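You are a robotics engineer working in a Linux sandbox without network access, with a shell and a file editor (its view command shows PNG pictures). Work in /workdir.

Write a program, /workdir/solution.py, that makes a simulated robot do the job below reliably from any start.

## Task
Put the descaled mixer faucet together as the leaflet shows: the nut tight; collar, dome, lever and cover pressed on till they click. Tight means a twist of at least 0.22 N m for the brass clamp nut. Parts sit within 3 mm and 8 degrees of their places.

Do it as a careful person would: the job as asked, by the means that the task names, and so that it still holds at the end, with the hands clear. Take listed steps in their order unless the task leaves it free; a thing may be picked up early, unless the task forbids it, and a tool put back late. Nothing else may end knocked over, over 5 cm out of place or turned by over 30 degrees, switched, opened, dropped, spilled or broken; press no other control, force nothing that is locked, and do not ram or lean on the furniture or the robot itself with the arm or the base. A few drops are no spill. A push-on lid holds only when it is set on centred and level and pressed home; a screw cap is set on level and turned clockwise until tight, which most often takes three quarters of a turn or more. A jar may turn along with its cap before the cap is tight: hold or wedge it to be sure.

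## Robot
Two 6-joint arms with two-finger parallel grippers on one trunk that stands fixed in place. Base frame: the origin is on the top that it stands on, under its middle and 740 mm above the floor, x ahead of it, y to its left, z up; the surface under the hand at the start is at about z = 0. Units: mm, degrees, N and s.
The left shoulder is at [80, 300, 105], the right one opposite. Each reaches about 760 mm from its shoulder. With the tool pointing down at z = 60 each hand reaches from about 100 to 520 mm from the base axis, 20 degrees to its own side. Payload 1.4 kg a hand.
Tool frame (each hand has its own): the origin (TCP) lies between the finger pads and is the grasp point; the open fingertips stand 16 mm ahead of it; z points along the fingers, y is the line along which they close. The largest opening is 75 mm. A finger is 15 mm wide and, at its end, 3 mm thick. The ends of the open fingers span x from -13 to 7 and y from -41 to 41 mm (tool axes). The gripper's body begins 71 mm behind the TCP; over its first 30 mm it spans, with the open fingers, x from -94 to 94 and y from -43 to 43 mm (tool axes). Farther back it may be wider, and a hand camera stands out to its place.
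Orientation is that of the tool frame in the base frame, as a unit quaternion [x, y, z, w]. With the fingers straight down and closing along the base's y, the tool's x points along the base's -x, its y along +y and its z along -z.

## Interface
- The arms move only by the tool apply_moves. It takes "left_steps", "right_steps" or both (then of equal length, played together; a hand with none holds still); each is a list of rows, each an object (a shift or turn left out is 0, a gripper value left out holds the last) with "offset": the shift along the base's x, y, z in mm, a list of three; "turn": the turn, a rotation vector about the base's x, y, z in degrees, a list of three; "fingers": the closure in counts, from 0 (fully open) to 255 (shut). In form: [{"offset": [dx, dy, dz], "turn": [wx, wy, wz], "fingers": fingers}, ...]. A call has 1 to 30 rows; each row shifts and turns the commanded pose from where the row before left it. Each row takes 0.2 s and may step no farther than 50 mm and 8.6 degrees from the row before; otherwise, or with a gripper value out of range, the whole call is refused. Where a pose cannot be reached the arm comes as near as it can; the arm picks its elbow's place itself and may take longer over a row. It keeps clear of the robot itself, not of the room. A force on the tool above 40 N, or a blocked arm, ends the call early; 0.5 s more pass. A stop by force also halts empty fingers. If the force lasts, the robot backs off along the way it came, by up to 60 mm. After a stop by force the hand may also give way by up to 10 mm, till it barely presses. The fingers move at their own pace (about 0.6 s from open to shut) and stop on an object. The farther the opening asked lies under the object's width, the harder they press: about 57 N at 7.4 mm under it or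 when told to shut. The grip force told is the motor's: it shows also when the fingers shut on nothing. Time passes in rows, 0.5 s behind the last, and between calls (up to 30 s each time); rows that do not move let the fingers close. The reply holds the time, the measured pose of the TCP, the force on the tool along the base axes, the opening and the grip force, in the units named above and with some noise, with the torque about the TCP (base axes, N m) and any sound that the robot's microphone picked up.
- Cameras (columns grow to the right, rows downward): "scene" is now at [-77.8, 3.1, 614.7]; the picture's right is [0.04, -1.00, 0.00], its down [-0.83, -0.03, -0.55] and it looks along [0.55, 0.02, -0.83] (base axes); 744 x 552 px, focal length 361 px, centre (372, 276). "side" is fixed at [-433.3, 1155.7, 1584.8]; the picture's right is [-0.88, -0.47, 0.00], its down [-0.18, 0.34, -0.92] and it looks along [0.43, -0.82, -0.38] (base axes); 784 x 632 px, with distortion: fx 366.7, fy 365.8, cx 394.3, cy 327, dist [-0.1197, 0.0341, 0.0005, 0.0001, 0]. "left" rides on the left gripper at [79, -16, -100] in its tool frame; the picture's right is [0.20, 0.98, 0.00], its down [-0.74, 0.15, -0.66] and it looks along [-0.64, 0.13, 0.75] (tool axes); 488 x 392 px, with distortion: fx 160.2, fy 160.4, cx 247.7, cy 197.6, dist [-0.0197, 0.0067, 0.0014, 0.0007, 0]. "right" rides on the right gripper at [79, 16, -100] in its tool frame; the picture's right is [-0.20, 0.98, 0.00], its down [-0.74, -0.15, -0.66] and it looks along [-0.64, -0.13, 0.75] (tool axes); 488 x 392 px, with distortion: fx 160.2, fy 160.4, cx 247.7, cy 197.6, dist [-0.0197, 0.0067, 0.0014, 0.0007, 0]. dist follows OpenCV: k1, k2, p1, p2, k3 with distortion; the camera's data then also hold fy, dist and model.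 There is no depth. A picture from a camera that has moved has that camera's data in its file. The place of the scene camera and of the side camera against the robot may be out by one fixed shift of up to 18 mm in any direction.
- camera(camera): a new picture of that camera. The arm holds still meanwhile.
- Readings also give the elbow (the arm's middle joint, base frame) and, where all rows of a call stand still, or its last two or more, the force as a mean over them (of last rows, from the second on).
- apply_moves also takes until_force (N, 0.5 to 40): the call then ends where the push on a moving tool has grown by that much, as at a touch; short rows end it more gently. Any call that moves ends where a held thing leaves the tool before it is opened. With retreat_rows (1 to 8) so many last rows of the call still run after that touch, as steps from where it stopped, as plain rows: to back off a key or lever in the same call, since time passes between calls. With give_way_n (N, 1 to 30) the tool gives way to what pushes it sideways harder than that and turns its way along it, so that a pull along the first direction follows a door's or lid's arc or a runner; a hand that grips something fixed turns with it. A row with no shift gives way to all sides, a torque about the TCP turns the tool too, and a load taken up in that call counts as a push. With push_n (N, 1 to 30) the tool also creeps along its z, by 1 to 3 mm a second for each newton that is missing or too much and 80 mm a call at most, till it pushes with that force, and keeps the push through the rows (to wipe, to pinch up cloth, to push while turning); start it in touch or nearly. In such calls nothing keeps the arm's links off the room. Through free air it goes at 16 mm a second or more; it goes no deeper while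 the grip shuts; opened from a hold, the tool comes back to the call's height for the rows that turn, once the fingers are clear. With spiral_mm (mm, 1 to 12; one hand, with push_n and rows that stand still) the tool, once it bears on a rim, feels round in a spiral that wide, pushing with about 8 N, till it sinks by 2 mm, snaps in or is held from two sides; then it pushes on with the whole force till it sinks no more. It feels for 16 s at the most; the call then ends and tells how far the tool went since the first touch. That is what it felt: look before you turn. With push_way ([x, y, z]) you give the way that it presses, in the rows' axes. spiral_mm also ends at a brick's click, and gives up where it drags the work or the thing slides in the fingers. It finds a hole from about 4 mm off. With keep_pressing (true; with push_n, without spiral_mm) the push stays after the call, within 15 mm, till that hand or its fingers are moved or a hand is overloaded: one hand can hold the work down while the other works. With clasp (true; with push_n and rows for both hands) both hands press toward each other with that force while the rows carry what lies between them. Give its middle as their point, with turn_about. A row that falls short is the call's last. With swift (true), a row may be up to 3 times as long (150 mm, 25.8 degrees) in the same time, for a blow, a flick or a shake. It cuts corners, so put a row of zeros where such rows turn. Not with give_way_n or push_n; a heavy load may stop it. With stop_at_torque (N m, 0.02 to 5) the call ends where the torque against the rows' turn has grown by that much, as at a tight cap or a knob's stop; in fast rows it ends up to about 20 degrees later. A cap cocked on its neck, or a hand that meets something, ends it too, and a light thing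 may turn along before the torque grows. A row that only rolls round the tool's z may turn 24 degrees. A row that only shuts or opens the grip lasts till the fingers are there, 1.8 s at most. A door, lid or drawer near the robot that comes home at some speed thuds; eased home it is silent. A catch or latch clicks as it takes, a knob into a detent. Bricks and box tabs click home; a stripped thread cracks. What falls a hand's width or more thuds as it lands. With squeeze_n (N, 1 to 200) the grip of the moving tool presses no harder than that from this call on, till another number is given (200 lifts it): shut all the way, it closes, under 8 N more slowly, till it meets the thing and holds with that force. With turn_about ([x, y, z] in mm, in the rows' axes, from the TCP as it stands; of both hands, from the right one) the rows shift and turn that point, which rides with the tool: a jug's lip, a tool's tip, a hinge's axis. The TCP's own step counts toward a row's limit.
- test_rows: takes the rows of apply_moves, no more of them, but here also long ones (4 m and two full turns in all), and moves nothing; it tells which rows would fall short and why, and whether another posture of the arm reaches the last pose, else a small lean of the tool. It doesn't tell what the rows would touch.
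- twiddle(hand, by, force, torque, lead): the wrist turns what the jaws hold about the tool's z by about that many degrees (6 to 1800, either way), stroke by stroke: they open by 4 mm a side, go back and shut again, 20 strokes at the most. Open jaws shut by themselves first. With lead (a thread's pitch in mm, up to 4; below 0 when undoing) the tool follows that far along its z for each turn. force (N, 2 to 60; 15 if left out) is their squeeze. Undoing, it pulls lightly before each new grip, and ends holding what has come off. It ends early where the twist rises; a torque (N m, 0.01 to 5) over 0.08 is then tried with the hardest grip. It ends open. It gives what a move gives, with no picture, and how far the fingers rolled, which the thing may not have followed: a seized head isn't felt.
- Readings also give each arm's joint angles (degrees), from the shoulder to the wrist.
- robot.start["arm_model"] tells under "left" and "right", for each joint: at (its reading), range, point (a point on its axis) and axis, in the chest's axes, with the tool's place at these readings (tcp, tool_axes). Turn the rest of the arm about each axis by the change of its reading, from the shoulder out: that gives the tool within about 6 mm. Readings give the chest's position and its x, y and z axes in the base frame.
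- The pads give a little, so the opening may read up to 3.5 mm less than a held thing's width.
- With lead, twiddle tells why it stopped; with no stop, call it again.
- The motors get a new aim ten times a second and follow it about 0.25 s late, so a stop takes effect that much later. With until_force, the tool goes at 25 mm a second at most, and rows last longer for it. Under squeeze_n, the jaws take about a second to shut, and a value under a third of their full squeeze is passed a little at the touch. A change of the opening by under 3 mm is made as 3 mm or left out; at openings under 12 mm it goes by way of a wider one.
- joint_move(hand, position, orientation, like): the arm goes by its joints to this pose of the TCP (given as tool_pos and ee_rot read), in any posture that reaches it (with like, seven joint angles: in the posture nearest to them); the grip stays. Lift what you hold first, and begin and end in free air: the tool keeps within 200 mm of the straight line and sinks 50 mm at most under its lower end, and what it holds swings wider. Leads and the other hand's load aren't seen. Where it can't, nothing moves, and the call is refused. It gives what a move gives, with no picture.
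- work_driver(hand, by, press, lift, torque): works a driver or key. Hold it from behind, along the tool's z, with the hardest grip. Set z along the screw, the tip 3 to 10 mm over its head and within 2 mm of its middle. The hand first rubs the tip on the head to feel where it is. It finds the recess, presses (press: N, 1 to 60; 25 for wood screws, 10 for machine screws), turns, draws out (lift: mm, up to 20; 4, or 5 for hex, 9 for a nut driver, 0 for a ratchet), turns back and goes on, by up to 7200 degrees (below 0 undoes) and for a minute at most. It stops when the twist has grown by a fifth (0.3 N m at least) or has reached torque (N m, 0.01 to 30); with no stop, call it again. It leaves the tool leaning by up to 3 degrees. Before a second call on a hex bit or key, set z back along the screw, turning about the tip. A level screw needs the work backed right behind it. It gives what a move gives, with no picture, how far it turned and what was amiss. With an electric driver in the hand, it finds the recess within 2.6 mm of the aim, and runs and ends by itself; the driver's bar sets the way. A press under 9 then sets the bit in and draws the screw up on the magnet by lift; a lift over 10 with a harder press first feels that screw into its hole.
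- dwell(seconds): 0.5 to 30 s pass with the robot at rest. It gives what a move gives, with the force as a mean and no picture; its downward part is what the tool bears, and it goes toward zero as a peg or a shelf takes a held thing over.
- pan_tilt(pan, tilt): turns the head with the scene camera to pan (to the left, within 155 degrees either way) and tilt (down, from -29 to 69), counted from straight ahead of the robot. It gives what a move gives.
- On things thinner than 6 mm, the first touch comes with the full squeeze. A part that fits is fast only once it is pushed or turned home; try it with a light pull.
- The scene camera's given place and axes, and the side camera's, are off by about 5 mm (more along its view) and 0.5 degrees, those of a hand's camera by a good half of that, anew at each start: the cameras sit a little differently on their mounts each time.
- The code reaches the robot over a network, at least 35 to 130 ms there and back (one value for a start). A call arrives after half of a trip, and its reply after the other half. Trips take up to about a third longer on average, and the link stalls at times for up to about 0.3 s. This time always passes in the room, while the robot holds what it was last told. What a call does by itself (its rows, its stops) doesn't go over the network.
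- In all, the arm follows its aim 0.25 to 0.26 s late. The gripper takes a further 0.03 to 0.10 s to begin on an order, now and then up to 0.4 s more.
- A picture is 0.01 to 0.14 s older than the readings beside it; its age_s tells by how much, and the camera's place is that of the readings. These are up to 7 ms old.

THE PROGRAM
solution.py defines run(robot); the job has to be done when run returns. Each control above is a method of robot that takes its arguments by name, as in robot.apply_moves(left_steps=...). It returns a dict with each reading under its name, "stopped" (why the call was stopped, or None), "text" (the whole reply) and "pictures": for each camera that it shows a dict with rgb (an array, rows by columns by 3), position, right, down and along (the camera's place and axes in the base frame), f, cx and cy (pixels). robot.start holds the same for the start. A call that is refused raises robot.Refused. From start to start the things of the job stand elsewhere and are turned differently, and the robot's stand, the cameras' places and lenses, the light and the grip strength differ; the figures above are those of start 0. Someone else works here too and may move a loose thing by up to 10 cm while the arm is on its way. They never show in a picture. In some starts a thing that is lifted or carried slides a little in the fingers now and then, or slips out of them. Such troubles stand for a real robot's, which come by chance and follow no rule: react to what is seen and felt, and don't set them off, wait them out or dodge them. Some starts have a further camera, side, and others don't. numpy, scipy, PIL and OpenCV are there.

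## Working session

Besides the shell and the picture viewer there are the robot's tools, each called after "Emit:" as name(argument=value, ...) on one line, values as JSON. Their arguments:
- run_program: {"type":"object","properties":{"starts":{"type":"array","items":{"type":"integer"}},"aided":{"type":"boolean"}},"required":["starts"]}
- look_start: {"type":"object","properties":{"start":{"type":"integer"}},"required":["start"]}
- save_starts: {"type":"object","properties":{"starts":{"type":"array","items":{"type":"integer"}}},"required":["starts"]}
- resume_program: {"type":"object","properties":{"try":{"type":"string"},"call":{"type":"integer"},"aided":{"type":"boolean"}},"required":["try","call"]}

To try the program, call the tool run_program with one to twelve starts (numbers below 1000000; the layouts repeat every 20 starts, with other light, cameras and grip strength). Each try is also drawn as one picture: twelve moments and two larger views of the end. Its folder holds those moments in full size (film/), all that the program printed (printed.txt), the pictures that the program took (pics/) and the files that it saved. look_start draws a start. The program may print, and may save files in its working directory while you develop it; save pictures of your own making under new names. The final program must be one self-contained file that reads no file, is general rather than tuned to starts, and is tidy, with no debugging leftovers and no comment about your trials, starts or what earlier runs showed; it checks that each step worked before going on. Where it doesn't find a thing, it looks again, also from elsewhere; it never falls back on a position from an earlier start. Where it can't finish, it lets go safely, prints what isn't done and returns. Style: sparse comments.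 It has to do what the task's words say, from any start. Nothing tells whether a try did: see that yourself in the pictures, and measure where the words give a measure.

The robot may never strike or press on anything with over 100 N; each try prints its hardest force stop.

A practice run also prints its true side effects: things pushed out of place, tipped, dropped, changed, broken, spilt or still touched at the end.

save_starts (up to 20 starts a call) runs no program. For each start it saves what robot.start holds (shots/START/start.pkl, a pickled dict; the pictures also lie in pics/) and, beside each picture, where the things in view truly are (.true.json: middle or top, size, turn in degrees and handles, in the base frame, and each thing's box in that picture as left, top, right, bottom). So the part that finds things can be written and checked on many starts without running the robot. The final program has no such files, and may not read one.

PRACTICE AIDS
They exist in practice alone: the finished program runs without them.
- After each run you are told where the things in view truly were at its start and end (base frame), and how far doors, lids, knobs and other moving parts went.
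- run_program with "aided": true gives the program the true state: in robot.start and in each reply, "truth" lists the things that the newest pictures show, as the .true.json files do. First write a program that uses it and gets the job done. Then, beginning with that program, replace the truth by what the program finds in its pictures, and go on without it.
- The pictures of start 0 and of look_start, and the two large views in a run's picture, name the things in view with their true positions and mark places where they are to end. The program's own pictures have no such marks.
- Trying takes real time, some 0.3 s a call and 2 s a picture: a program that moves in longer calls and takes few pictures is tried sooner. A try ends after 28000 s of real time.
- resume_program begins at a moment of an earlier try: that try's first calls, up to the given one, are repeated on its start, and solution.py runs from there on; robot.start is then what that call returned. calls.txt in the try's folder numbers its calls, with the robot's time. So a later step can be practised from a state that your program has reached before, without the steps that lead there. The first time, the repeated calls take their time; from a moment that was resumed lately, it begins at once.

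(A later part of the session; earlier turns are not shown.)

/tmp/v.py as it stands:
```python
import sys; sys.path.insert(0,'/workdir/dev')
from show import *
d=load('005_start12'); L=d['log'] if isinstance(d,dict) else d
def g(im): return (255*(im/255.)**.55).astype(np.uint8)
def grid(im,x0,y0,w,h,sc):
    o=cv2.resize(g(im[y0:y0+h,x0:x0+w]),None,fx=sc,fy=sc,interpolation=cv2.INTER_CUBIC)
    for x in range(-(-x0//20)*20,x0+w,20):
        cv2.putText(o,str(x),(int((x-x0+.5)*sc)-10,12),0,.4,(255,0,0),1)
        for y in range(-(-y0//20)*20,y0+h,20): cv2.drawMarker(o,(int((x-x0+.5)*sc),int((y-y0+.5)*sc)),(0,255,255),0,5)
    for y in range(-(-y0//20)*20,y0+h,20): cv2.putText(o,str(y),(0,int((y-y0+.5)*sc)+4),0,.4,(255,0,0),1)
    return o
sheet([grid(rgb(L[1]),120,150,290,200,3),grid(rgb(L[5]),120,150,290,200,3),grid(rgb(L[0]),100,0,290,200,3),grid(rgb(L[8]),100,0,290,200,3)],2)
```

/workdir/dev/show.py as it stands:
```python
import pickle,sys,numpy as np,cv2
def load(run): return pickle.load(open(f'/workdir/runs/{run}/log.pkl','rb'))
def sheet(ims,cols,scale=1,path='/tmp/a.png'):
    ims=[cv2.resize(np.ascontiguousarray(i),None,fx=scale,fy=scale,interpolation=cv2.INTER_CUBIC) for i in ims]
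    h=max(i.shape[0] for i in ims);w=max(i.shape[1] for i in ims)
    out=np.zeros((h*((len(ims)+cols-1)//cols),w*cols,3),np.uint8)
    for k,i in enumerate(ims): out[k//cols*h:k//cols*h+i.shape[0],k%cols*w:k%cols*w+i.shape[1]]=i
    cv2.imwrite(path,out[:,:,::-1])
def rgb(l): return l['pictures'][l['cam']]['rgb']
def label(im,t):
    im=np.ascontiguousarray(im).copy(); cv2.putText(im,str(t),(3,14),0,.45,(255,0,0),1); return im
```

```bash
cd /workdir && cat src/d_seeing.py
```

```text
# ---------------------------------------------------------------- seeing

OPPONENT = np.array([[0.33, 0.33, 0.33], [0.7, 0, -0.7], [-0.6, 1.2, -0.6]])


class Thing:
    """A frame that hangs on a parent frame; six filter states tell how it may be off."""

    def __init__(self, world, name, shape=(), parent=None, T=np.eye(4), spread=(0, 0)):
        self.world, self.name, self.shape, self.parent, self.T = world, name, list(shape), parent, T
        self.states = world.enrol(self)
        self.present = True
        self.doubt(spread)

    def pose(self):
        return self.T if self.parent is None else self.parent.pose() @ self.T

    def own_twists(self):
        T = self.pose()
        turn = np.radians(T[:3, :3])
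        return np.block([[T[:3, :3], np.cross(T[:3, 3], turn.T).T], [np.zeros((3, 3)), turn]])

    def twists(self):
        """How each state moves this frame: shift at the origin and turn, in the base axes."""
        twists = np.zeros((6, len(self.world.cov))) if self.parent is None else self.parent.twists()
        twists[:, self.states] = self.own_twists()
        return twists

    def correct(self, step):
        self.T = self.T @ nudge(step)

    def doubt(self, spread):
        spread = np.repeat(spread, 6 // len(spread))
        self.world.cov[self.states, self.states] += np.diag(np.square(spread))

    def put(self, parent, pose, spread):
        self.parent, self.T, self.present = parent, pose if parent is None else inverse(parent.pose()) @ pose, True
        self.world.cov[self.states], self.world.cov[:, self.states] = 0, 0
        self.doubt(spread)

    def edges(self, eye):
        return np.vstack([piece.edges(eye) for piece in self.shape] + [np.zeros((0, 12))])

    def holds(self, points, margin):
        local = carry(inverse(self.pose()), points)
        return any(piece.holds(local, margin).any() for piece in self.shape)


class Shot:
    def __init__(self, picture, camera):
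        self.camera, self.rgb = camera, picture["rgb"]
        self.image = cv2.GaussianBlur(self.rgb.astype(np.float32), (0, 0), 0.6)
        self.f = np.array([picture["f"], picture.get("fy", picture["f"])])
        self.centre = np.array([picture["cx"], picture["cy"]]) - 0.5
        self.dist = np.array(picture.get("dist", [0] * 5), float)

    def project(self, points, pose=None):
        C = carry(inverse(self.camera.pose() if pose is None else pose), points)
        depth = np.maximum(C[..., 2], 1e-3)
        a, b = C[..., 0] / depth, C[..., 1] / depth
        k1, k2, p1, p2 = self.dist[:4]
        r2 = np.minimum(a * a + b * b, 6.0)
        radial = 1 + r2 * (k1 + k2 * r2)
        u = a * radial + 2 * p1 * a * b + p2 * (r2 + 2 * a * a)
        v = b * radial + 2 * p2 * a * b + p1 * (r2 + 2 * b * b)
        return np.stack([u, v], -1) * self.f + self.centre

    def shows(self, uv, margin=3):
        return ((uv > margin) & (uv < np.array(self.image.shape[1::-1]) - 1 - margin)).all(-1)

    def sample(self, uv, image=None):
        image = self.image if image is None else image
        flat = np.clip(uv, -9, 9999).astype(np.float32).reshape(len(uv), -1, 2)
        colours = cv2.remap(image, flat, None, cv2.INTER_LINEAR, borderMode=cv2.BORDER_REPLICATE)
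        return colours.reshape(uv.shape[:-1] + image.shape[2:])

    def trace(self, thing, blockers):
        """The visible edges of a thing: points, pixels, outward normals in the picture, looks."""
        T, camera = thing.pose(), self.camera.pose()
        edges = thing.edges(carry(inverse(T), camera[:3, 3]))
        points = carry(T, edges[:, :3])
        keep = self.shows(self.project(points, camera))
        for other, pose in blockers:
            eye, local = carry(pose, camera[:3, 3]), carry(pose, points)
            for piece in other.shape if keep.any() else ():
                keep[keep] = ~piece.hides(eye, local[keep])
        edges, points = edges[keep], points[keep]
        uv = self.project(points, camera)
        along, outward = (self.project(points + 0.3 * edges[:, k:k + 3] @ T[:3, :3].T, camera) - uv for k in (3, 6))
        normal = unit(along)[:, ::-1] * [1, -1]
        return points, uv, normal * np.where((outward * normal).sum(1) < 0, -1, 1)[:, None], edges[:, 9:]

    def steps(self, uv, normal, look, reach):
        """The three strongest colour steps along each normal: offsets and weights."""
        s = np.arange(-reach - 1.5, reach + 1.6, 0.5)
        tangent = normal[:, ::-1] * [1, -1]
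        line = uv[:, None] + s[:, None] * normal[:, None]
        colours = sum(self.sample(line + k * tangent[:, None]) for k in (-1.2, 0, 1.2)) / 3
        fall = (colours[:, :-3] - colours[:, 3:]) / (colours.mean((1, 2), keepdims=True) + 25)
        g = np.where(look.any(1)[:, None], np.einsum("nsc,nc->ns", fall, look), np.linalg.norm(fall @ OPPONENT.T, axis=-1))
        before, at, after = g[:, :-2], g[:, 1:-1], g[:, 2:]
        peak = np.where((at > before) & (at >= after) & (at > 0), at, 0)
        offset = s[2:-3] + 0.25 + 0.25 * (before - after) / np.minimum(before - 2 * at + after, -1e-6)
        best = np.argsort(-peak, axis=1)[:, :3]
        peak = np.take_along_axis(peak, best, 1)
        return np.where(peak > 0, np.take_along_axis(offset, best, 1), 0), peak ** 2 / (peak ** 2 + 0.08 ** 2)


class World:
    def __init__(self):
        self.things, self.cov = [], np.zeros((0, 0))

    def enrol(self, thing):
        self.things.append(thing)
        self.cov = np.pad(self.cov, (0, 6))
        return slice(len(self.cov) - 6, len(self.cov))

    def save(self):
        return self.cov.copy(), [(thing.parent, thing.T, thing.present) for thing in self.things]

    def restore(self, saved):
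        self.cov = saved[0].copy()
        for thing, state in zip(self.things, saved[1]):
            thing.parent, thing.T, thing.present = state

    def blockers(self, shot):
        return [(t, inverse(t.pose())) for t in self.things if t.present and t.shape and t is not shot.camera]

    def measure(self, shots, things, reach):
        """Per thing in view: how the states move its edges, and where colour steps lie beside them."""
        for shot in shots:
            blockers, camera, sway = self.blockers(shot), shot.camera.pose(), shot.camera.twists()
            for thing in things:
                points, uv, normal, look = shot.trace(thing, blockers)
                if len(points) >= 6:
                    pull = ((shot.project(points[:, None] + 0.1 * np.eye(3), camera) - uv[:, None]) * normal[:, None]).sum(2) / 0.1
                    rows = np.hstack([pull, np.cross(points, pull)]) @ (thing.twists() - sway)
                    yield (thing, rows, *shot.steps(uv, normal, look, reach))

    def fit(self, shots, things, reaches=(6, 4, 2.5, 2)):
        """Updates the filter. Gives, for each thing seen, the share of its outline that was met."""
        n, moved = len(self.cov), np.zeros(len(self.cov))
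        for reach in reaches:
            found = list(self.measure(shots, things, reach))
            if not found:
                return {}
            owner = np.concatenate([np.full(len(f[1]), k) for k, f in enumerate(found)])
            rows, offsets, weights = (np.vstack([f[k] for f in found]) for k in (1, 2, 3))
            # One more state for each outline takes up how blur swells or shrinks it.
            rows = np.hstack([rows, np.eye(len(found))[owner]])
            prior = np.pad(self.cov, (0, len(found))) + np.diag(np.r_[np.zeros(n), np.full(len(found), 0.25 ** 2)])
            past, step = np.pad(moved, (0, len(found))), np.zeros(n + len(found))
            for width in np.geomspace(0.7 * reach, max(0.45, 0.2 * reach), 6):
                share = weights * np.exp(-0.5 * ((offsets - (rows @ step)[:, None]) / width) ** 2)
                share /= (share.sum(1, keepdims=True) + 0.15) * max(width, 1.0) ** 2
                information = rows.T @ (rows * share.sum(1, keepdims=True))
                posterior = np.linalg.solve(np.eye(len(prior)) + prior @ information, prior)
                step = posterior @ (rows.T @ (share * offsets).sum(1) + information @ past) - past
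            moved += step[:n]
            for thing in self.things:
                if step[thing.states].any():
                    thing.correct(step[thing.states])
        self.cov = (posterior[:n, :n] + posterior[:n, :n].T) / 2
        met = (weights * np.exp(-0.5 * ((offsets - (rows @ step)[:, None]) / 0.7) ** 2)).max(1)
        mine = {thing: np.isin(owner, [k for k, f in enumerate(found) if f[0] is thing]) for thing, *_ in found}
        return {thing: met[chosen].mean() for thing, chosen in mine.items()}
```

```bash
cd /workdir && cat src/e_arm.py
```

```text
# ---------------------------------------------------------------- moving

JOINTS = [0, 1, 3, 4, 5, 6]
STIFFNESS = np.radians([80, 80, 80, 10, 10, 10])


class Linkage(Thing):
    """An arm's six joints; its states are the errors of their readings."""

    def __init__(self, world, model, chest):
        self.rest, self.range = np.array(model["at"])[JOINTS], np.array(model["range"])[JOINTS]
        self.points, self.axes = np.array(model["point"])[JOINTS] + chest, unit(np.array(model["axis"])[JOINTS])
        self.end = frame(np.array(model["tcp"]) + chest, Rotation.from_matrix(np.array(model["tool_axes"]).T).as_matrix())
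        self.q = self.rest
        root = Thing(world, "root", spread=(2, 2, 0.7, 0.1, 0.1, 0.1))
        super().__init__(world, "joints", parent=root, T=np.zeros(6), spread=(1.5, 0.9, 0.7, 2.8, 2.5, 2))

    def forward(self, q):
        """The tool's pose, and the tool's shift and turn for a degree of each joint."""
        T, axes, points = np.eye(4), [], []
        for axis, point, angle in zip(self.axes, self.points, q - self.rest):
            axes.append(T[:3, :3] @ axis)
            points.append(carry(T, point))
            turn = rot(axis * angle)
            T = T @ frame(point - turn @ point, turn)
        T = T @ self.end
        return T, np.vstack([np.radians(np.cross(axes, T[:3, 3] - np.array(points))).T, np.array(axes).T])

    def solve(self, T, q):
        for _ in range(30):
            at, jacobian = self.forward(q)
            miss = np.r_[T[:3, 3] - at[:3, 3], rotvec(T[:3, :3] @ at[:3, :3].T)]
            if abs(miss).max() < 0.005:
                return q
            step = np.linalg.solve(jacobian.T @ jacobian + 1e-4 * np.eye(6), jacobian.T @ miss)
            q = q + step / max(1.0, abs(step).max() / 20)
        return None

    def margin(self, q):
        return -np.inf if q is None else np.minimum(q - self.range[:, 0], self.range[:, 1] - q).min()

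    def pose(self):
        return self.parent.pose() @ self.forward(self.q + self.T)[0]

    def own_twists(self):
        T, jacobian = self.forward(self.q + self.T)
        turn = np.radians(jacobian[3:])
        return np.vstack([jacobian[:3] + np.cross(T[:3, 3], turn.T).T, turn])

    def correct(self, step):
        self.T = self.T + step


class Arm:
    WOBBLE = np.array([0.7, 0.7, 0.7, 0.22, 0.22, 0.22])

    def __init__(self, robot, world, side):
        self.robot, self.world, self.side = robot, world, side
        self.links = Linkage(world, robot.start["arm_model"][side], np.array(robot.start["chest position"]))
        self.tool = Thing(world, "tool", parent=self.links, spread=self.WOBBLE)
        self.palm = Thing(world, "palm", parent=self.tool, T=frame(PAD))
        self.read(robot.start)
        view = robot.start["pictures"][side]
        axes = Rotation.from_matrix(np.array([view["right"], view["down"], view["along"]]).T).as_matrix()
        self.camera = Thing(world, "camera", [Hull(box(-16, 16, -16, 16, -28, 2))], self.tool,
                            inverse(self.links.pose()) @ frame(view["position"], axes), (2.2, 0.3))
        self.command, self.way, self.seen_from, self.heard = self.links.q, np.zeros(6), self.links.pose(), 0
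        # Per joint: the bias and the half width of its dead band.
        self.play = np.c_[np.zeros(6), [0.5, 1.3, 1.15, 1.2, 0.75, 0.7]]
        self.play_cov = np.tile(np.diag([0.3, 0.05]), (6, 1, 1))

    def find_fingertips(self, shot):
        """Tells the camera's place on its mount from where it sees the open fingers."""
        whole, ys = self.tool.shape, self.opening / 2 * np.array([1, -1])
        self.tool.shape = [finger(FINGERTIP, y, look=DARK, spacing=1.2, floor=-3) for y in ys]
        before = self.world.save()
        met = self.world.fit([shot], [self.tool], (8, 5, 3, 2)).get(self.tool, 0)
        self.tool.shape = whole
        if met < 0.6:
            self.world.restore(before)
        return met >= 0.6

    def read(self, reply):
        self.reply = reply
        told = {name: np.array(reply[f"{self.side}_{name}"])
                for name in ("tool_pos", "ee_rot", "joint angles", "opening", "ft_force", "moment")}
        pose = frame(told["tool_pos"], Rotation.from_quat(told["ee_rot"]).as_matrix())
        q = self.links.solve(pose, told["joint angles"][JOINTS])
        self.links.q = told["joint angles"][JOINTS] if q is None else q
        self.opening, self.force, self.moment = float(told["opening"]), told["ft_force"], told["moment"]
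        ys = max(self.opening, 0.1) / 2 * np.array([1, -1])
        self.tool.shape = [finger(FINGER, y, swell=1.5) for y in ys] + [Hull(box(-85, 10, -50, 50, -160, -68))]

    def shoot(self):
        """A picture. What the joints' errors don't explain fades as the arm moves on."""
        distance, angle = apart(self.links.pose(), self.seen_from)
        kept, states = 0.97 * np.exp(-distance / 150 - angle / 40), self.tool.states
        self.tool.T = nudge(kept * np.r_[self.tool.T[:3, 3], rotvec(self.tool.T[:3, :3])])
        self.world.cov[states] *= kept
        self.world.cov[:, states] *= kept
        self.tool.doubt(self.WOBBLE * np.sqrt(1 - kept ** 2))
        self.seen_from = self.links.pose()
        return Shot(self.robot.camera(camera=self.side)["pictures"][self.side], self.camera)

    def joints_for(self, pose, near=None):
        """The readings at which the tool truly has this pose, or None."""
        near = self.links.q if near is None else near
        q = self.links.solve(inverse(self.links.parent.pose()) @ pose @ inverse(self.tool.T), near + self.links.T)
        return None if q is None else q - self.links.T

    def pose(self):
        return self.tool.pose()

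    def radial(self, p):
        return bearing(np.asarray(p)[:2] - self.links.points[0, :2])

    def room(self, *poses):
        """The least distance of a joint from its stop, over these poses."""
        margins = []
        for pose in poses:
            start = self.links.rest + [self.radial(pose[:3, 3]), 0, 0, -20, 0, 0]
            margins.append(self.links.margin(self.joints_for(pose, start)))
        return min(margins)

    def bulk(self, opening):
        """Points in the tool frame that fill the fingers, and the rest of the hand."""
        sections = np.array(FINGER)[::-1]
        fingers = []
        for z in np.linspace(15.5, -71, 9):
            x0, x1, depth = (np.interp(z, sections[:, 0], sections[:, k]) for k in (1, 2, 3))
            fingers += [lattice(x0, x1, s * opening / 2, s * (opening / 2 + depth), z, z) for s in (1, -1)]
        camera = carry(self.camera.T, lattice(-15, 15, -15, 15, -28, 2))
        stalk = np.linspace(self.camera.T[:3, 3], [-15, 0, -140], 9)
        return np.vstack(fingers), np.vstack([lattice(-88, 10, -46, 46, -101, -70), lattice(-76, -14, -31, 31, -200, -101), camera, stalk])

    def rows(self, commands):
        rows, before = [], self.links.forward(self.command)[0]
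        for q in commands:
            T = self.links.forward(q)[0]
            rows.append((T[:3, 3] - before[:3, 3], rotvec(T[:3, :3] @ before[:3, :3].T)))
            before = T
        return rows

    def would_reach(self, poses):
        path = [self.links.q]
        for pose in poses:
            path.append(self.joints_for(pose, self.links.rest + [self.radial(pose[:3, 3]), 0, 0, -20, 0, 0]))
        rows = [{"offset": list(shift), "turn": list(turn)} for shift, turn in self.rows(path[1:])]
        return "every row is in reach" in self.robot.test_rows(**{self.side + "_steps": rows})["text"]

    def send(self, rows, **options):
        """Plays the rows. Gives whether they ran to their end."""
        for first in range(0, len(rows), 30):
            self.read(self.robot.apply_moves(**{self.side + "_steps": rows[first:first + 30]}, **options))
            self.heard += self.reply["text"].lower().count("click")
            if self.reply["stopped"]:
                return False
        return True

    def command_joints(self, commands, rest=3):
        rows = []
        for shift, turn in self.rows(commands):
            n = int(max(np.linalg.norm(shift) / 49, np.linalg.norm(turn) / 8.5)) + 1
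            rows += [{"offset": list(shift / n), "turn": list(turn / n)}] * n
        finished = self.send(rows + [{}] * rest)
        self.command = np.array(commands[-1])
        if not finished:
            self.rebase()
        return finished

    def rebase(self):
        """Sets the command to the present pose, where it is no longer known."""
        self.read(self.robot.joint_move(hand=self.side, position=self.reply[self.side + "_tool_pos"],
                                        orientation=self.reply[self.side + "_ee_rot"]))
        self.command, self.way = self.links.q, np.zeros(6)
        self.play[:, 0] = 0
        self.play_cov[:, 0, 0] += 1

    def follow(self, path, free=True, rest=3):
        """Takes the joints along the path, leading each by its dead band. Free moves teach the bands."""
        at, command, commands = self.links.q.copy(), self.command, []
        moved, travel = np.zeros(6, bool), abs(path[-1] - self.links.q).max()
        for q in path:
            moving = abs(q - at) > 0.06
            self.way, at = np.where(moving, np.sign(q - at), self.way), np.where(moving, q, at)
            command = np.where(moving, q + self.play[:, 0] + self.way * self.play[:, 1], command)
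            commands.append(np.clip(command, *(self.links.range + [0.3, -0.3]).T))
            moved |= moving
        if not self.command_joints(commands, rest) or not free:
            return
        self.play_cov[:, 0, 0] += 0.003 + min(0.2, (travel / 60) ** 2)
        self.play_cov[:, 1, 1] += 0.001 + min(0.05, (travel / 150) ** 2)
        if abs(at - self.links.q).max() > 6:
            self.rebase()
            return
        for j in np.flatnonzero(moved):
            h, cov = np.array([1, self.way[j]]), self.play_cov[j]
            gain = cov @ h / (h @ cov @ h + 0.03)
            self.play[j] = np.clip(self.play[j] + gain * (at[j] - self.links.q[j]), [-5, 0.2], [5, 2.5])
            cov -= np.outer(gain, h @ cov)

    def line(self, poses, step):
        """Joint readings along straight lines through the poses."""
        path, start = [self.links.q], self.pose()
        for end in poses:
            distance, angle = apart(start, end)
            turn = rotvec(end[:3, :3] @ start[:3, :3].T)
            for k in np.linspace(0, 1, int(max(distance / step, angle / min(6, step / 2))) + 2)[1:]:
                between = frame(start[:3, 3] + k * (end[:3, 3] - start[:3, 3]), rot(k * turn) @ start[:3, :3])
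                path.append(self.joints_for(between, path[-1]))
                if path[-1] is None:
                    raise Setback(f"the {self.side} hand can't get there")
            start = end
        return path[1:]

    def move(self, *poses, step=28, **options):
        self.follow(self.line(poses, step), **options)

    def settle(self, pose, within=0.6, step=8):
        for _ in range(4):
            self.move(pose, step=step)
            if np.linalg.norm(carry(self.pose(), PAD) - carry(pose, PAD)) < within:
                break

    def push(self, point, force, torque=0.0):
        """Presses straight down at the point, and twists, by winding up the joints' springs."""
        T, jacobian = self.links.forward(self.links.q + self.links.T)
        down = -force * UP
        moment = np.cross(point - self.pose()[:3, 3], down) / 1000 + torque * UP
        wind = (np.degrees(jacobian[:3].T @ down) / 1000 + jacobian[3:].T @ moment) / STIFFNESS
        self.way = np.clip(wind / 0.5, -1, 1)
        goal = np.clip(self.links.q + self.play[:, 0] + wind + self.way * self.play[:, 1], *(self.links.range + [0.3, -0.3]).T)
        return self.command_joints(np.linspace(self.command, goal, 4)[1:], rest=2)

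    def grip(self, opening, squeeze=200):
        self.send([{"fingers": float(np.clip(255 * (1 - opening / 75), 0, 255))}], squeeze_n=squeeze)
```

```bash
cd /workdir && cat src/g_job.py dev/z_dev.py dev/main1.py
```

```text
# ---------------------------------------------------------------- the job

LOOSE = (3, 3, 0.3, 0.1, 0.1, 3)
GRIPPED = (1.2, 0.3, 1.2, 0.5, 1.5, 0.5)
SLID = (2.0, 0.1, 2.0, 0.3, 3.0, 0.5)


def heading_of(tool):
    return wrap(bearing(tool[:3, 1]) - 90)


def raised(T, dz):
    return frame([0, 0, dz]) @ T


def blend(A, B, k):
    return frame(A[:3, 3] + k * (B[:3, 3] - A[:3, 3]), rot(k * rotvec(B[:3, :3] @ A[:3, :3].T)) @ A[:3, :3])


def grasp_pose(point, heading, lean):
    return leaning(point, heading, lean) @ frame(-PAD)


class Part(Thing):
    def __init__(self, world, kind):
        super().__init__(world, kind.name, kind.shape(GREY))
        self.kind, self.present, self.done = kind, False, False

    def points(self):
        """A coarse cloud of the part, in its own frame."""
        eyes = [(300, 200, 150), (-300, 200, -150), (0, -300, 20)]
        corners = [piece.corners[::3] for piece in self.shape if isinstance(piece, Hull)]
        return np.vstack([self.edges(np.array(eye, float))[::4, :3] for eye in eyes] + corners)


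class Job:
    def __init__(self, robot):
        self.robot, self.world = robot, World()
        self.arms = {side: Arm(robot, self.world, side) for side in ("right", "left")}
        self.body = Thing(self.world, "faucet body", body_shape())
        self.trays = {name: Thing(self.world, name + " tray", tray_shape(look)) for name, look in (("yellow", YELLOW), ("orange", ORANGE))}
        self.parts = [Part(self.world, kind) for kind in STEPS]
        for thing in [self.body, *self.trays.values()]:
            thing.present = False

    def other(self, arm):
        return self.arms["left" if arm.side == "right" else "right"]

    def look(self, arms, things, reaches=(6, 4, 2.5, 2)):
        self.shots = [arm.shoot() for arm in arms]
        return self.world.fit(self.shots, [t for t in things if t.present], reaches)

    # Planning

    def clear(self, arm, pose, opening, margin, ignore=()):
        """Whether the hand, with what it holds, is free at this pose. The fingers may touch what is ignored."""
        fingers, hand = (carry(pose, points) for points in arm.bulk(opening))
        held = [part for part in self.parts if part.parent is arm.palm]
        near = np.vstack([fingers] + [carry(pose @ arm.palm.T @ part.T, part.points()) for part in held])
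        for thing in self.world.things:
            if thing.present and thing.shape and thing not in (arm.tool, arm.camera, *held):
                if thing.holds(hand, max(margin, 7)) or thing not in ignore and thing.holds(near, margin):
                    return False
        return hand[:, 2].min() > 12 + margin / 2

    def travel(self, arm, goal, ignore=()):
        """Moves to the goal by the lowest free way."""
        start = arm.pose()
        ways = [[goal]]
        for height in np.arange(max(start[2, 3], goal[2, 3]), 300, 25):
            for shares in ((0, 1), (0.3, 1), (0, 0.7), (0.3, 0.7), (0.5,)):
                vias = [blend(start, goal, k) for k in shares]
                ways.append([raised(via, height - via[2, 3]) for via in vias] + [goal])
        for way in ways:
            if self.passable(arm, start, way, ignore) and arm.would_reach(way):
                return arm.move(*way)
        raise Setback(f"the {arm.side} hand finds no free way")

    def passable(self, arm, start, way, ignore):
        q, ends = arm.links.q, (start, way[-1])
        for a, b in zip([start] + way, way):
            for k in np.linspace(0, 1, int(max(np.divide(apart(a, b), (25, 12)))) + 2)[1:]:
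                pose = blend(a, b, k)
                q, free = arm.joints_for(pose, q), min(apart(pose, end)[0] for end in ends)
                if arm.links.margin(q) < 1.5:
                    return False
                if free > 12 and not self.clear(arm, pose, arm.opening, min(18, 0.3 * free - 2), ignore if free < 70 else ()):
                    return False
        return True

    def on_axis(self, part, held, z, heading):
        """The tool pose that has the part, held so, on the faucet's axis with its foot at z."""
        place = self.body.pose() @ upright(z=z, yaw=part.kind.turn or 0)
        if part.kind.turn is None:
            place = place @ upright(yaw=heading - heading_of(place @ inverse(held)))
        return place @ inverse(held)

    def plan_grasp(self, part):
        """An arm and a grasp that is free on the tray and leaves room in the joints at the faucet."""
        kind, at, post = part.kind, part.pose(), self.body.pose()[:3, 3]
        point, options = carry(at, [0, 0, kind.hold]), []
        for arm in self.arms.values():
            if np.linalg.norm(point[:2] - arm.links.points[0, :2]) > 620:
                continue
            for lean in (26, 30, 34, 38, 42, 46):
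                for swing in range(-100, 101, 10):
                    grasp = grasp_pose(point, arm.radial(point) + swing, lean)
                    hover = self.on_axis(part, inverse(grasp) @ at, kind.meets + 14, arm.radial(post))
                    askew = abs(wrap(heading_of(hover) - arm.radial(post)))
                    reach = np.linalg.norm(point[:2] - arm.links.points[0, :2])
                    options.append((lean + abs(swing) / 6 + askew / 4 + reach / 8, arm, grasp, hover))
        for _, arm, grasp, hover in sorted(options, key=lambda option: option[0]):
            spare = 7 if kind.fix == "click" else 3
            if arm.room(hover) < spare or arm.room(grasp, raised(grasp, 60)) < 5:
                continue
            opening = min(75, kind.width + 28)
            if all(self.clear(arm, raised(grasp, dz), opening, 4, (part, *self.trays.values())) for dz in (0, 20, 40, 60)):
                if arm.would_reach([raised(grasp, 60), grasp]):
                    return arm, grasp
        raise Setback(f"no grasp suits the {part.name}")

    def watch(self, arm, z, heading):
        """Posts the idle hand where its camera sees the faucet across the working hand's view."""
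        post, side = self.body.pose()[:3, 3], 1 if arm.side == "right" else -1
        for across in (85, 100, 70, 115):
            for lean in (36, 44, 52):
                facing = heading + side * across
                pose = leaning(carry(upright(*post, facing), [-135, 0, z + 45]), facing, lean)
                if apart(pose, arm.pose())[0] < 25:
                    return
                if arm.room(pose) > 4 and self.clear(arm, pose, 75, 18) and arm.would_reach([pose]):
                    return self.travel(arm, pose)
        raise Setback(f"the {arm.side} hand finds no place to watch from")

    # Handling

    def surroundings(self, part):
        return [part, self.body, *self.trays.values()]

    def pick(self, part):
        kind = part.kind
        arm, grasp = self.plan_grasp(part)
        hover = self.on_axis(part, inverse(grasp) @ part.pose(), kind.meets, arm.radial(self.body.pose()[:3, 3]))
        self.watch(self.other(arm), kind.meets, heading_of(hover))
        self.travel(arm, raised(grasp, 60))
        arm.grip(min(75, kind.width + 28))
        heading, lean = heading_of(grasp), 180 - tilt(grasp)
        for height, within in ((14, 2), (0, 0.8)):
            part.doubt(LOOSE)
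            met = self.look([arm], self.surroundings(part))
            note("approach", part, met)
            grasp = grasp_pose(carry(part.pose(), [0, 0, kind.hold]), heading, lean)
            arm.settle(raised(grasp, height), within)
        arm.grip(0, kind.squeeze)
        note("gripped", part, opening=arm.opening)
        if abs(arm.opening - kind.width + 1.5) > 4:
            raise Setback(f"the grip missed the {part.name}")
        self.take(arm, part)
        arm.move(raised(grasp, 15), raised(grasp, 60), step=12)
        part.shape = kind.shape()
        note("lifted", part, self.look([arm], self.surroundings(part)), opening=arm.opening)
        return arm, heading_of(hover)

    def take(self, arm, part):
        """Hangs the part on the hand; the closing pads have centred it."""
        held = inverse(arm.pose()) @ part.pose()
        held[1, 3] -= carry(held, [0, 0, part.kind.hold])[1]
        arm.palm.put(arm.tool, arm.pose() @ frame(PAD), GRIPPED)
        part.put(arm.palm, arm.pose() @ held, (0, 0, 0, 0, 0, 2))

    def target(self, arm, part, z, heading):
        return self.on_axis(part, arm.palm.T @ part.T, z, heading)

    def standing(self, part):
        return inverse(self.body.pose()) @ part.pose()

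    def faucet(self):
        return [self.body] + [part for part in self.parts if part.done]

    def align(self, arm, part, heading):
        arm.palm.doubt(SLID)
        for gap in (9, 4, 4, 4):
            met = self.look([arm, self.other(arm)], self.faucet() + [part])
            at = self.standing(part)
            note("align", part, met)
            if np.hypot(*at[:2, 3]) < 0.5 and tilt(at) < 1.5 and at[2, 3] < part.kind.meets + 6:
                return
            arm.settle(self.target(arm, part, part.kind.meets + gap, heading), 0.4, 4)

    def lower(self, arm, part, heading, z):
        """Lowers the part along the axis. Gives how far above z it stayed."""
        start = self.standing(part)[2, 3]
        arm.move(*[self.target(arm, part, h, heading) for h in np.linspace(start, z, int(abs(start - z) / 10) + 2)[1:]], step=3, free=False)
        note("lowered", part, to=z, force=arm.force, opening=arm.opening)
        return self.standing(part)[2, 3] - z

    def press(self, arm, part, forces):
        heard, q = arm.heard, arm.links.q
        point = carry(part.pose(), [0, 0, part.kind.hold])
        for force in forces:
            arm.push(point, force)
            note("pressed", part, n=force, force=arm.force, heard=arm.heard - heard, limit=arm.links.margin(arm.command))
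            if arm.heard > heard:
                break
        arm.push(point, 0)
        return arm.heard > heard

    def release(self, arm, part, heading):
        kind = part.kind
        arm.grip(min(75, kind.width + 22))
        yaw = bearing(self.standing(part)[:3, 0])
        part.put(self.body, self.body.pose() @ upright(z=kind.seat, yaw=yaw), (0.5, 0.5, 2, 0.5, 0.5, 3))
        arm.move(raised(arm.pose(), kind.meets + kind.hold + 30 - arm.pose()[2, 3]), step=10)
        part.done = True
        self.body.doubt((1, 1, 0, 0, 0, 0.5))
        note("released", part, self.look([arm, self.other(arm)], self.faucet()))

    def fit_part(self, part):
        kind = part.kind
        arm, heading = self.pick(part)
        self.travel(arm, self.target(arm, part, kind.meets + 14, heading))
        self.align(arm, part, heading)
        if kind.fix == "drop":
            self.lower(arm, part, heading, kind.meets - 8)
            self.lower(arm, part, heading, kind.seat + 8)
        else:
            self.lower(arm, part, heading, max(kind.meets - 8, kind.seat))
            self.lower(arm, part, heading, kind.seat + 2)
            self.lower(arm, part, heading, kind.seat - 2)
            note("down", part, self.look([arm, self.other(arm)], self.faucet() + [part]))
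            if kind.fix == "click":
                self.press(arm, part, (5, 10, 15, 20, 25, 30))
        self.release(arm, part, heading)


# ================= development only
import pickle, time, traceback, os
np.set_printoptions(precision=1, suppress=True, linewidth=220)
DEV = dict(n=0, job=None, log=None, truth={}, calls=[], t0=time.time())
def truth_pose(t):
    n=t['name']; T=upright(t['centre'][0],t['centre'][1],t['foot_top_z'][0],t['yaw']-90)
    return T@upright({'swivel spout':-70.5,'mixer lever':-33,'blue mixer cartridge':-1.5}.get(n,0))
class Recorder:
    def __init__(s, robot): s._r=robot; s.start=robot.start; s.Refused=robot.Refused; s.note(robot.start)
    def note(s, r):
        if r.get('truth'):
            for n in {t['name'] for t in r['truth']}: DEV['truth'][n]=[t for t in r['truth'] if t['name']==n]
    def __getattr__(s, name):
        def call(**kw):
            r=getattr(s._r,name)(**kw); s.note(r)
            DEV['calls'].append((name,kw,{k:(v if k!='pictures' else {c:dict(p,rgb=cv2.imencode('.png',p['rgb'])[1]) for c,p in v.items()}) for k,v in r.items()}))
            if name not in('test_rows','camera'):
                extra=[l for l in r['text'].split('\n') if l.strip() and 'joints allow' not in l and not l.startswith(('left_','right_','chest','head pan','time'))]
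                if r.get('stopped') or extra: say('   ',name,'stopped:',r.get('stopped'),'|',' '.join(extra)[:260])
            return r
        return call
def say(*a): print(*a,file=DEV['log'],flush=True)
def overlay(shot,things,sc=2):
    w=shot.camera.world; B=w.blockers(shot); im=(255*(shot.rgb/255.)**.8).astype(np.uint8)
    im=cv2.resize(im,None,fx=sc,fy=sc,interpolation=cv2.INTER_CUBIC)
    for t in things:
        for u in np.round((shot.trace(t,B)[1]+.5)*sc-.5).astype(int): im[u[1],u[0]]=(255,0,255) if t.parent is None else (0,255,255)
    return im[::-1,::-1]
def note(tag,part=None,met=None,**kw):
    job=DEV['job']; s=f"[{sum(c[0]!='test_rows' for c in DEV['calls'])}/{len(DEV['calls'])}] {tag}"
    if part is not None:
        s+=' '+part.name
        near=job.body.present and np.hypot(*job.standing(part)[:2,3])<40
        T=job.standing(part) if near else part.pose(); s+=f" {'on' if near else 'at'} {T[:3,3]} tilt {tilt(T):.1f} yaw {bearing(T[:3,0]):.1f}"
        if part.parent is not None and part.parent.name=='palm':
            x=inverse(frame(PAD))@part.parent.T; s+=f" palm {x[:3,3]}{rotvec(x[:3,:3])}"
        ts=[t for n,l in DEV['truth'].items() if part.name in n for t in l]
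        if ts and met is not None:
            t=min(ts,key=lambda t:np.linalg.norm(truth_pose(t)[:3,3]-part.pose()[:3,3])); P=truth_pose(t)
            if near and 'faucet body' in DEV['truth']: P=inverse(truth_pose(DEV['truth']['faucet body'][0]))@P
            s+=f" TRUE {P[:3,3].round()} t{t['tilt']} y{bearing(P[:3,0]):.0f}"
    if met is not None:
        s+=' met '+' '.join(f"{t.name.split()[0][:4]}{v:.2f}".replace('0.','.') for t,v in met.items() if t is part or t is job.body or part is None or 'tray' in t.name)
        if getattr(job,'shots',None):
            DEV['n']+=1; s+=f" #{DEV['n']}"
            cv2.imwrite(f"v{DEV['n']:03d}.jpg",np.hstack([overlay(x,[t for t in job.world.things if t.present and t.name not in('tool','camera')]) for x in job.shots])[:,:,::-1],[1,92])
    say(s,*[f"{k}={np.round(v,1) if not isinstance(v,str) else v}" for k,v in kw.items()])
def truth_survey(job):
    for a in job.arms.values():
        a.find_fingertips(Shot(job.robot.start['pictures'][a.side],a.camera)); s=1 if a.side=='left' else -1
        a.move(raised(a.pose(),50),leaning([260,s*300,235],0,28)); job.robot.camera(camera=a.side)
    T=DEV['truth']; job.body.put(None,truth_pose(T['faucet body'][0]),(3,3,.1,.05,.05,1.5))
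    for n,t in job.trays.items(): t.put(None,truth_pose(T[t.name][0]),(3,3,.1,.05,.05,1.5))
    used=[]
    for p in job.parts:
        t=[t for n,l in T.items() if p.name in n for t in l if t not in used][0]; used.append(t); p.put(None,truth_pose(t),LOOSE)
    for a in job.arms.values():
        s=1 if a.side=='left' else -1; things=[job.body,*job.trays.values()]
        note('survey',None,job.look([a],things,(24,16,10,6,4,2.5,2)))
        a.move(leaning([250,s*210,235],-s*30,32))
        note('survey',None,job.look([a],things+job.parts,(8,5,3,2)),joints=a.links.T)
def run(robot):
    DEV['log']=open('log.txt','w'); rec=Recorder(robot)
    try:
        job=DEV['job']=Job(rec); main(job)
    except Exception:
        say(traceback.format_exc()); print(traceback.format_exc()[-300:])
    say('wall',time.time()-DEV['t0'])
    pickle.dump((dict(robot.start),DEV['calls']),open('calls.pkl','wb'))
def main(job):
    truth_survey(job)
    for p in job.parts[:6]: job.fit_part(p)
```

```bash
cd /workdir && ls runs/003_start4/pics start0/pics shots/0 shots/0/pics; cat dev/lab.py dev/v.py; cat runs/008_start0/log.txt | cut -c1-250
```

```text
runs/003_start4/pics:
000_left.json
000_left.png
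000_right.json
000_right.png
000_scene.json
000_scene.png
000_side.json
000_side.png
002_scene.json
002_scene.png
004_left.json
004_left.png
006_left.json
006_left.png
009_left.json
009_left.png
011_left.json
011_left.png
013_left.json
013_left.png
015_left.json
015_left.png
018_scene.json
018_scene.png

shots/0:
pics
start.pkl

shots/0/pics:
000_left.json
000_left.png
000_left.true.json
000_right.json
000_right.png
000_right.true.json
000_scene.json
000_scene.png
000_scene.true.json
000_side.json
000_side.png
000_side.true.json

start0/pics:
000_left.json
000_left.png
000_right.json
000_right.png
000_scene.json
000_scene.png
000_side.json
000_side.png
import glob,pickle,json,time,os
for f in sorted(glob.glob('/workdir/src/[a-y]_*.py')): exec(compile(open(f).read(),f,'exec'))
from show import *
np.set_printoptions(precision=2,suppress=True,linewidth=200)
class Fake:
    def __init__(s,start): s.start=start
    def camera(s,camera): return {'pictures':{camera:s.pic}}
def truth_pose(t):
    n=t['name']; T=upright(t['centre'][0],t['centre'][1],t['foot_top_z'][0],t['yaw']-90)
    return T@upright({'swivel spout':-70.5,'mixer lever':-33,'blue mixer cartridge':-1.5}.get(n,0))
def shape_of(n):
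    return {'faucet body':body_shape,'white glide ring':lambda:annulus(21.75,26.5,5,PALE),'black seal ring':lambda:annulus(21.75,26.5,5,DARK),'swivel spout':spout_shape,'blue mixer cartridge':cartridge_shape,'chrome collar':collar_shape,'brass clamp nut':nut_shape,'chrome dome':dome_shape,'mixer lever':lever_shape,'grey screw cover':cover_shape,'orange tray':lambda:tray_shape(ORANGE),'yellow tray':lambda:tray_shape(YELLOW)}[n]()
def overlay(shot,things,sc=3,box=None,gamma=.75):
    w=shot.camera.world; B=w.blockers(shot); im=(255*(shot.rgb/255.)**gamma).astype(np.uint8)
    im=cv2.resize(im,None,fx=sc,fy=sc,interpolation=cv2.INTER_CUBIC)
    for t in things:
        for u in (shot.trace(t,B)[1]+.5)*sc-.5: cv2.circle(im,(int(round(u[0])),int(round(u[1]))),1,(255,0,255),-1)
    if box is not None:
        x,y=[int(np.clip(c*sc-box[2]*sc/2,0,m-box[2]*sc)) for c,m in zip(box[:2],im.shape[1::-1])]; im=im[y:y+box[2]*sc,x:x+box[2]*sc]
    return im[::-1,::-1]
def layout(k):
    out={}
    for f in sorted(glob.glob(f'/workdir/shots/{k}/pics/*.true.json')):
        for t in json.load(open(f))['things']: out[t['name'],tuple(t['centre'])]=t
    return list(out.values())
import sys,cv2,numpy as np
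# v.py run n[:x,y,w,h] ... [-s scale] : contact sheet of overlays
a=sys.argv[1:]; run=a[0]; sc=1; cols=2; ims=[]; i=1; crop=None
while i<len(a):
    if a[i]=='-s': sc=float(a[i+1]); i+=2; continue
    if a[i]=='-c': cols=int(a[i+1]); i+=2; continue
    if a[i]=='-r': run=a[i+1]; i+=2; continue
    if a[i]=='-k': crop=[int(x) for x in a[i+1].split(',')]; i+=2; continue
    im=cv2.imread(f'/workdir/runs/{run}/v{int(a[i]):03d}.jpg'); x,y,w,h=crop or (268,300,440,400)
    for k in range(im.shape[1]//976):
        c=cv2.resize(im[y:y+h,k*976+x:k*976+x+w],None,fx=sc,fy=sc,interpolation=cv2.INTER_CUBIC); cv2.putText(c,a[i],(3,16),0,.6,(0,0,255),2); ims.append(c)
    i+=1
h=max(i.shape[0] for i in ims);w=max(i.shape[1] for i in ims); out=np.zeros((h*-(-len(ims)//cols),w*min(cols,len(ims)),3),np.uint8)
for k,i in enumerate(ims): out[k//cols*h:k//cols*h+i.shape[0],k%cols*w:k%cols*w+i.shape[1]]=i
cv2.imwrite('/tmp/a.png',out)
    apply_moves stopped: None | right joints allow a turn about the tool's z of: [130.0, -130.0]
    apply_moves stopped: None | left joints allow a turn about the tool's z of: [130.0, -130.0]
[5/5] survey met fauc.72 yell.67 oran.53 #1
    apply_moves stopped: None | right joints allow a turn about the tool's z of: [140.0, -120.0]
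[7/7] survey met fauc.76 yell.65 oran.57 whit.92 blac.92 spou.42 blac.84 whit.82 coll.60 cart.62 nut.68 dome.57 leve.46 cove.94 #2 joints=[-1.4  0.2  0.4  1.9 -2.8  0. ]
[8/8] survey met fauc.74 oran.76 #3
    apply_moves stopped: None | left joints allow a turn about the tool's z of: [120.0, -130.0]
[10/10] survey met fauc.78 yell.56 oran.72 whit.78 blac.77 spou.59 blac.86 whit.81 coll.58 cart.62 nut.80 dome.47 leve.54 cove.93 #4 joints=[ 0.6 -0.8 -0.   0.1  0.1 -2.1]
    apply_moves stopped: None | left joints allow a turn about the tool's z of: [150.0, -100.0]
    apply_moves stopped: None | right joints allow a turn about the tool's z of: [120.0, -120.0]
    apply_moves stopped: None | right joints allow a turn about the tool's z of: [120.0, -120.0]
[14/18] approach white glide ring at [ 442.9 -200.8   12.3] tilt 0.0 yaw 178.0 TRUE [ 446. -201.   12.] t0 y178 met whit.75 yell.66 #5
    apply_moves stopped: None | right joints allow a turn about the tool's z of: [120.0, -120.0]
[16/20] approach white glide ring at [ 442.  -200.6   12.1] tilt 0.0 yaw 178.0 TRUE [ 446. -201.   12.] t0 y178 met whit.77 yell.59 #6
    apply_moves stopped: None | right joints allow a turn about the tool's z of: [120.0, -120.0]
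    apply_moves stopped: None | right joints allow a turn about the tool's z of: [120.0, -120.0]
    apply_moves stopped: None | right joints allow a turn about the tool's z of: [120.0, -120.0]
[19/23] gripped white glide ring at [ 442.  -200.6   12.1] tilt 0.0 yaw 178.0 opening=52.9
    apply_moves stopped: None | right joints allow a turn about the tool's z of: [120.0, -120.0]
[21/25] lifted white glide ring at [ 438.3 -202.7   62. ] tilt 1.0 yaw 177.9 palm [ 0.1  0.1 -0.2][ 0.2 -1.  -0.1] TRUE [ 443. -202.   60.] t2 y177 met whit.45 yell.63 #7 opening=52.9
    apply_moves stopped: None | right joints allow a turn about the tool's z of: [120.0, -120.0]
[24/29] align white glide ring on [ -3.9  -2.5 167.8] tilt 4.7 yaw 57.4 palm [-2.3 -0.   0.4][ 0.4 -6.6 -0.2] TRUE [ -3.  -1. 165.] t2 y57 met fauc.75 whit.37 #8
    apply_moves stopped: None | right joints allow a turn about the tool's z of: [120.0, -80.0]
    apply_moves stopped: None | right joints allow a turn about the tool's z of: [120.0, -60.0]
    apply_moves stopped: None | right joints allow a turn about the tool's z of: [120.0, -60.0]
    apply_moves stopped: None | right joints allow a turn about the tool's z of: [120.0, -80.0]
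[30/35] align white glide ring on [ -0.5   0.6 168.1] tilt 0.2 yaw 57.0 palm [-2.2 -0.   0.4][ 0.4 -6.5 -0.3] TRUE [  0.   1. 164.] t6 y56 met fauc.73 whit.38 #9
    apply_moves stopped: None | right joints allow a turn about the tool's z of: [120.0, -80.0]
    apply_moves stopped: None | right joints allow a turn about the tool's z of: [120.0, -120.0]
    apply_moves stopped: None | right joints allow a turn about the tool's z of: [120.0, -70.0]
    apply_moves stopped: None | right joints allow a turn about the tool's z of: [120.0, -120.0]
[36/41] align white glide ring on [  0.9  -0.3 162.9] tilt 0.2 yaw 57.1 palm [-1.9 -0.   0.2][ 0.5 -6.7 -0.3] TRUE [  2.   1. 160.] t3 y56 met fauc.72 whit.35 #10
    apply_moves stopped: None | right joints allow a turn about the tool's z of: [120.0, -120.0]
    apply_moves stopped: None | right joints allow a turn about the tool's z of: [120.0, -120.0]
    apply_moves stopped: None | right joints allow a turn about the tool's z of: [120.0, -70.0]
    apply_moves stopped: None | right joints allow a turn about the tool's z of: [120.0, -70.0]
[42/47] align white glide ring on [  0.6  -0.1 163.1] tilt 0.4 yaw 57.3 palm [-1.8 -0.1  0. ][ 0.6 -7.  -0.3] TRUE [  2.   1. 161.] t3 y56 met fauc.71 whit.35 #11
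    apply_moves stopped: None | right joints allow a turn about the tool's z of: [120.0, -120.0]
    apply_moves stopped: None | right joints allow a turn about the tool's z of: [120.0, -120.0]
    apply_moves stopped: None | right joints allow a turn about the tool's z of: [120.0, -120.0]
    apply_moves stopped: None | right joints allow a turn about the tool's z of: [120.0, -120.0]
    apply_moves stopped: None | right joints allow a turn about the tool's z of: [120.0, -80.0]
[47/52] lowered white glide ring on [ -0.6  -1.  151.7] tilt 0.2 yaw 57.1 palm [-1.8 -0.1  0. ][ 0.6 -7.  -0.3] to=151.0 force=[6.5 7.6 5. ] opening=52.9
    apply_moves stopped: None | right joints allow a turn about the tool's z of: [120.0, -40.0]
    apply_moves stopped: None | right joints allow a turn about the tool's z of: [120.0, -40.0]
[49/54] lowered white glide ring on [-0.5 -1.4 85.8] tilt 0.2 yaw 57.1 palm [-1.8 -0.1  0. ][ 0.6 -7.  -0.3] to=84 force=[5.6 7.8 3.5] opening=52.9
    apply_moves stopped: None | right joints allow a turn about the tool's z of: [120.0, -40.0]
    apply_moves stopped: None | right joints allow a turn about the tool's z of: [120.0, -120.0]
[53/58] released white glide ring on [-0.2 -0.7 76.2] tilt 0.2 yaw 57.2 TRUE [ 0.  0. 75.] t0 y55 met fauc.70 whit.67 #12
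    apply_moves stopped: None | right joints allow a turn about the tool's z of: [120.0, -120.0]
    apply_moves stopped: None | right joints allow a turn about the tool's z of: [120.0, -120.0]
[56/63] approach black seal ring at [ 436.1 -341.2   11.5] tilt 0.0 yaw 178.0 TRUE [ 440. -341.   12.] t0 y178 met blac.91 yell.70 #13
    apply_moves stopped: None | right joints allow a turn about the tool's z of: [120.0, -120.0]
    apply_moves stopped: None | right joints allow a turn about the tool's z of: [120.0, -120.0]
[59/66] approach black seal ring at [ 436.1 -340.6   11.6] tilt 0.0 yaw 178.0 TRUE [ 440. -341.   12.] t0 y178 met blac.89 yell.63 #14
    apply_moves stopped: None | right joints allow a turn about the tool's z of: [120.0, -120.0]
    apply_moves stopped: None | right joints allow a turn about the tool's z of: [120.0, -120.0]
    apply_moves stopped: None | right joints allow a turn about the tool's z of: [120.0, -120.0]
[62/69] gripped black seal ring at [ 436.1 -340.6   11.6] tilt 0.0 yaw 178.0 opening=30.8
Traceback (most recent call last):
  File "solution.py", line 1019, in run
    job=DEV['job']=Job(rec); main(job)
                             ~~~~^^^^^
  File "solution.py", line 1026, in main
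    for p in job.parts[:6]: job.fit_part(p)
                            ~~~~~~~~~~~~^^^
  File "solution.py", line 939, in fit_part
    arm, heading = self.pick(part)
                   ~~~~~~~~~^^^^^^
  File "solution.py", line 876, in pick
    raise Setback(f"the grip missed the {part.name}")
<run_path>.Setback: the grip missed the black seal ring

wall 121.31166410446167
```

View /workdir/start0/pics/000_scene.png

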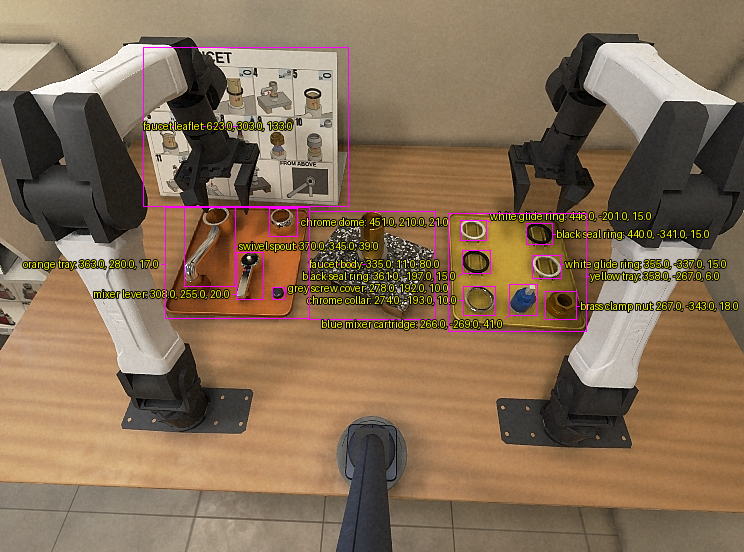

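```bash
cd /workdir && python -c "
import cv2,numpy as np
ims=[cv2.imread(f'runs/003_start4/pics/{n:03d}_left.png') for n in (4,6,9,11,13,15)]
cv2.imwrite('/tmp/a.png',np.vstack([np.hstack(ims[:3]),np.hstack(ims[3:])]))"
```

```text
(no output)
```

View /tmp/a.png

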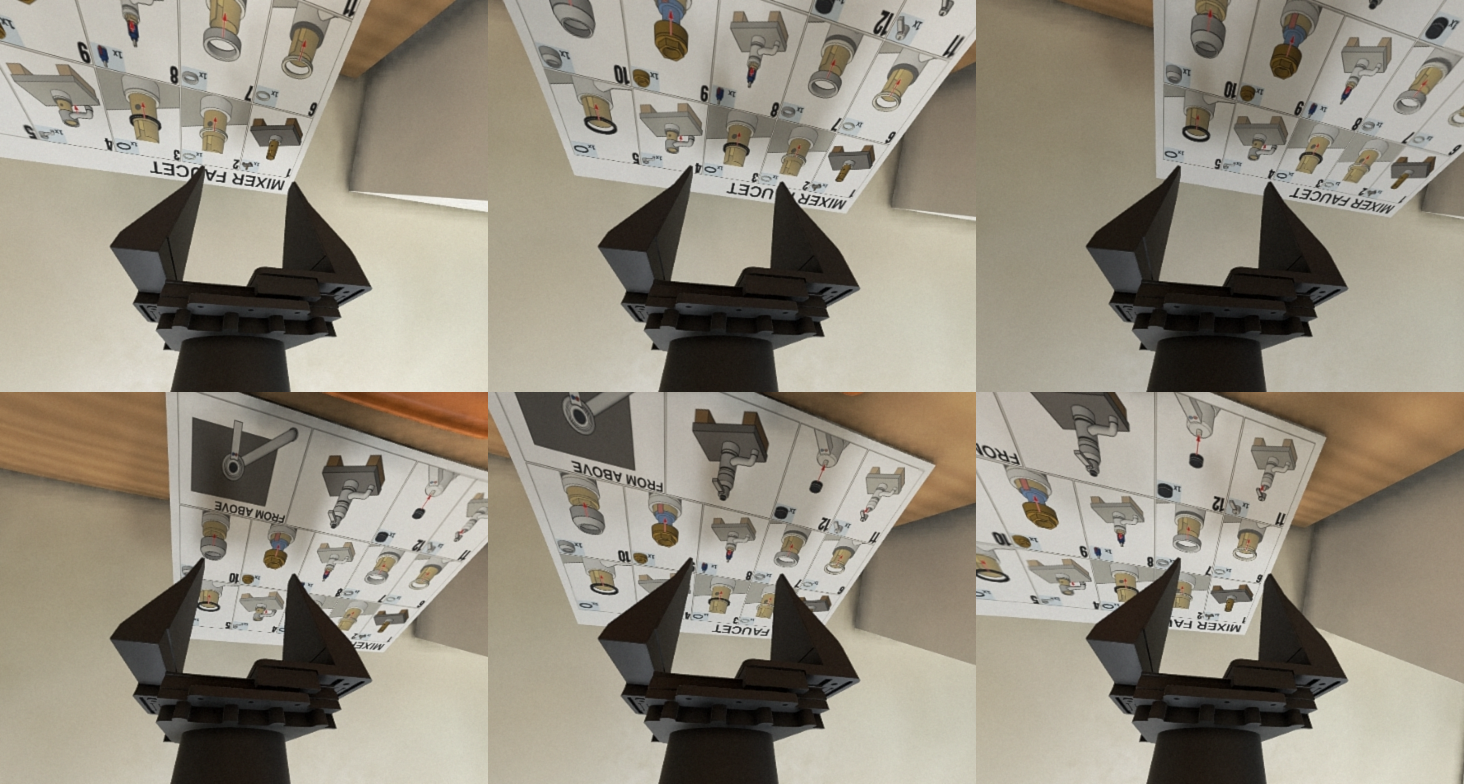

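```bash
cd /workdir && python -c "
import cv2,numpy as np
im=cv2.imread('runs/003_start4/pics/011_left.png')
c=cv2.resize(im[0:140,160:330],None,fx=7,fy=7,interpolation=cv2.INTER_CUBIC)
cv2.imwrite('/tmp/a.png',(255*(c/255.)**.7).astype(np.uint8))"
```

```text
(no output)
```

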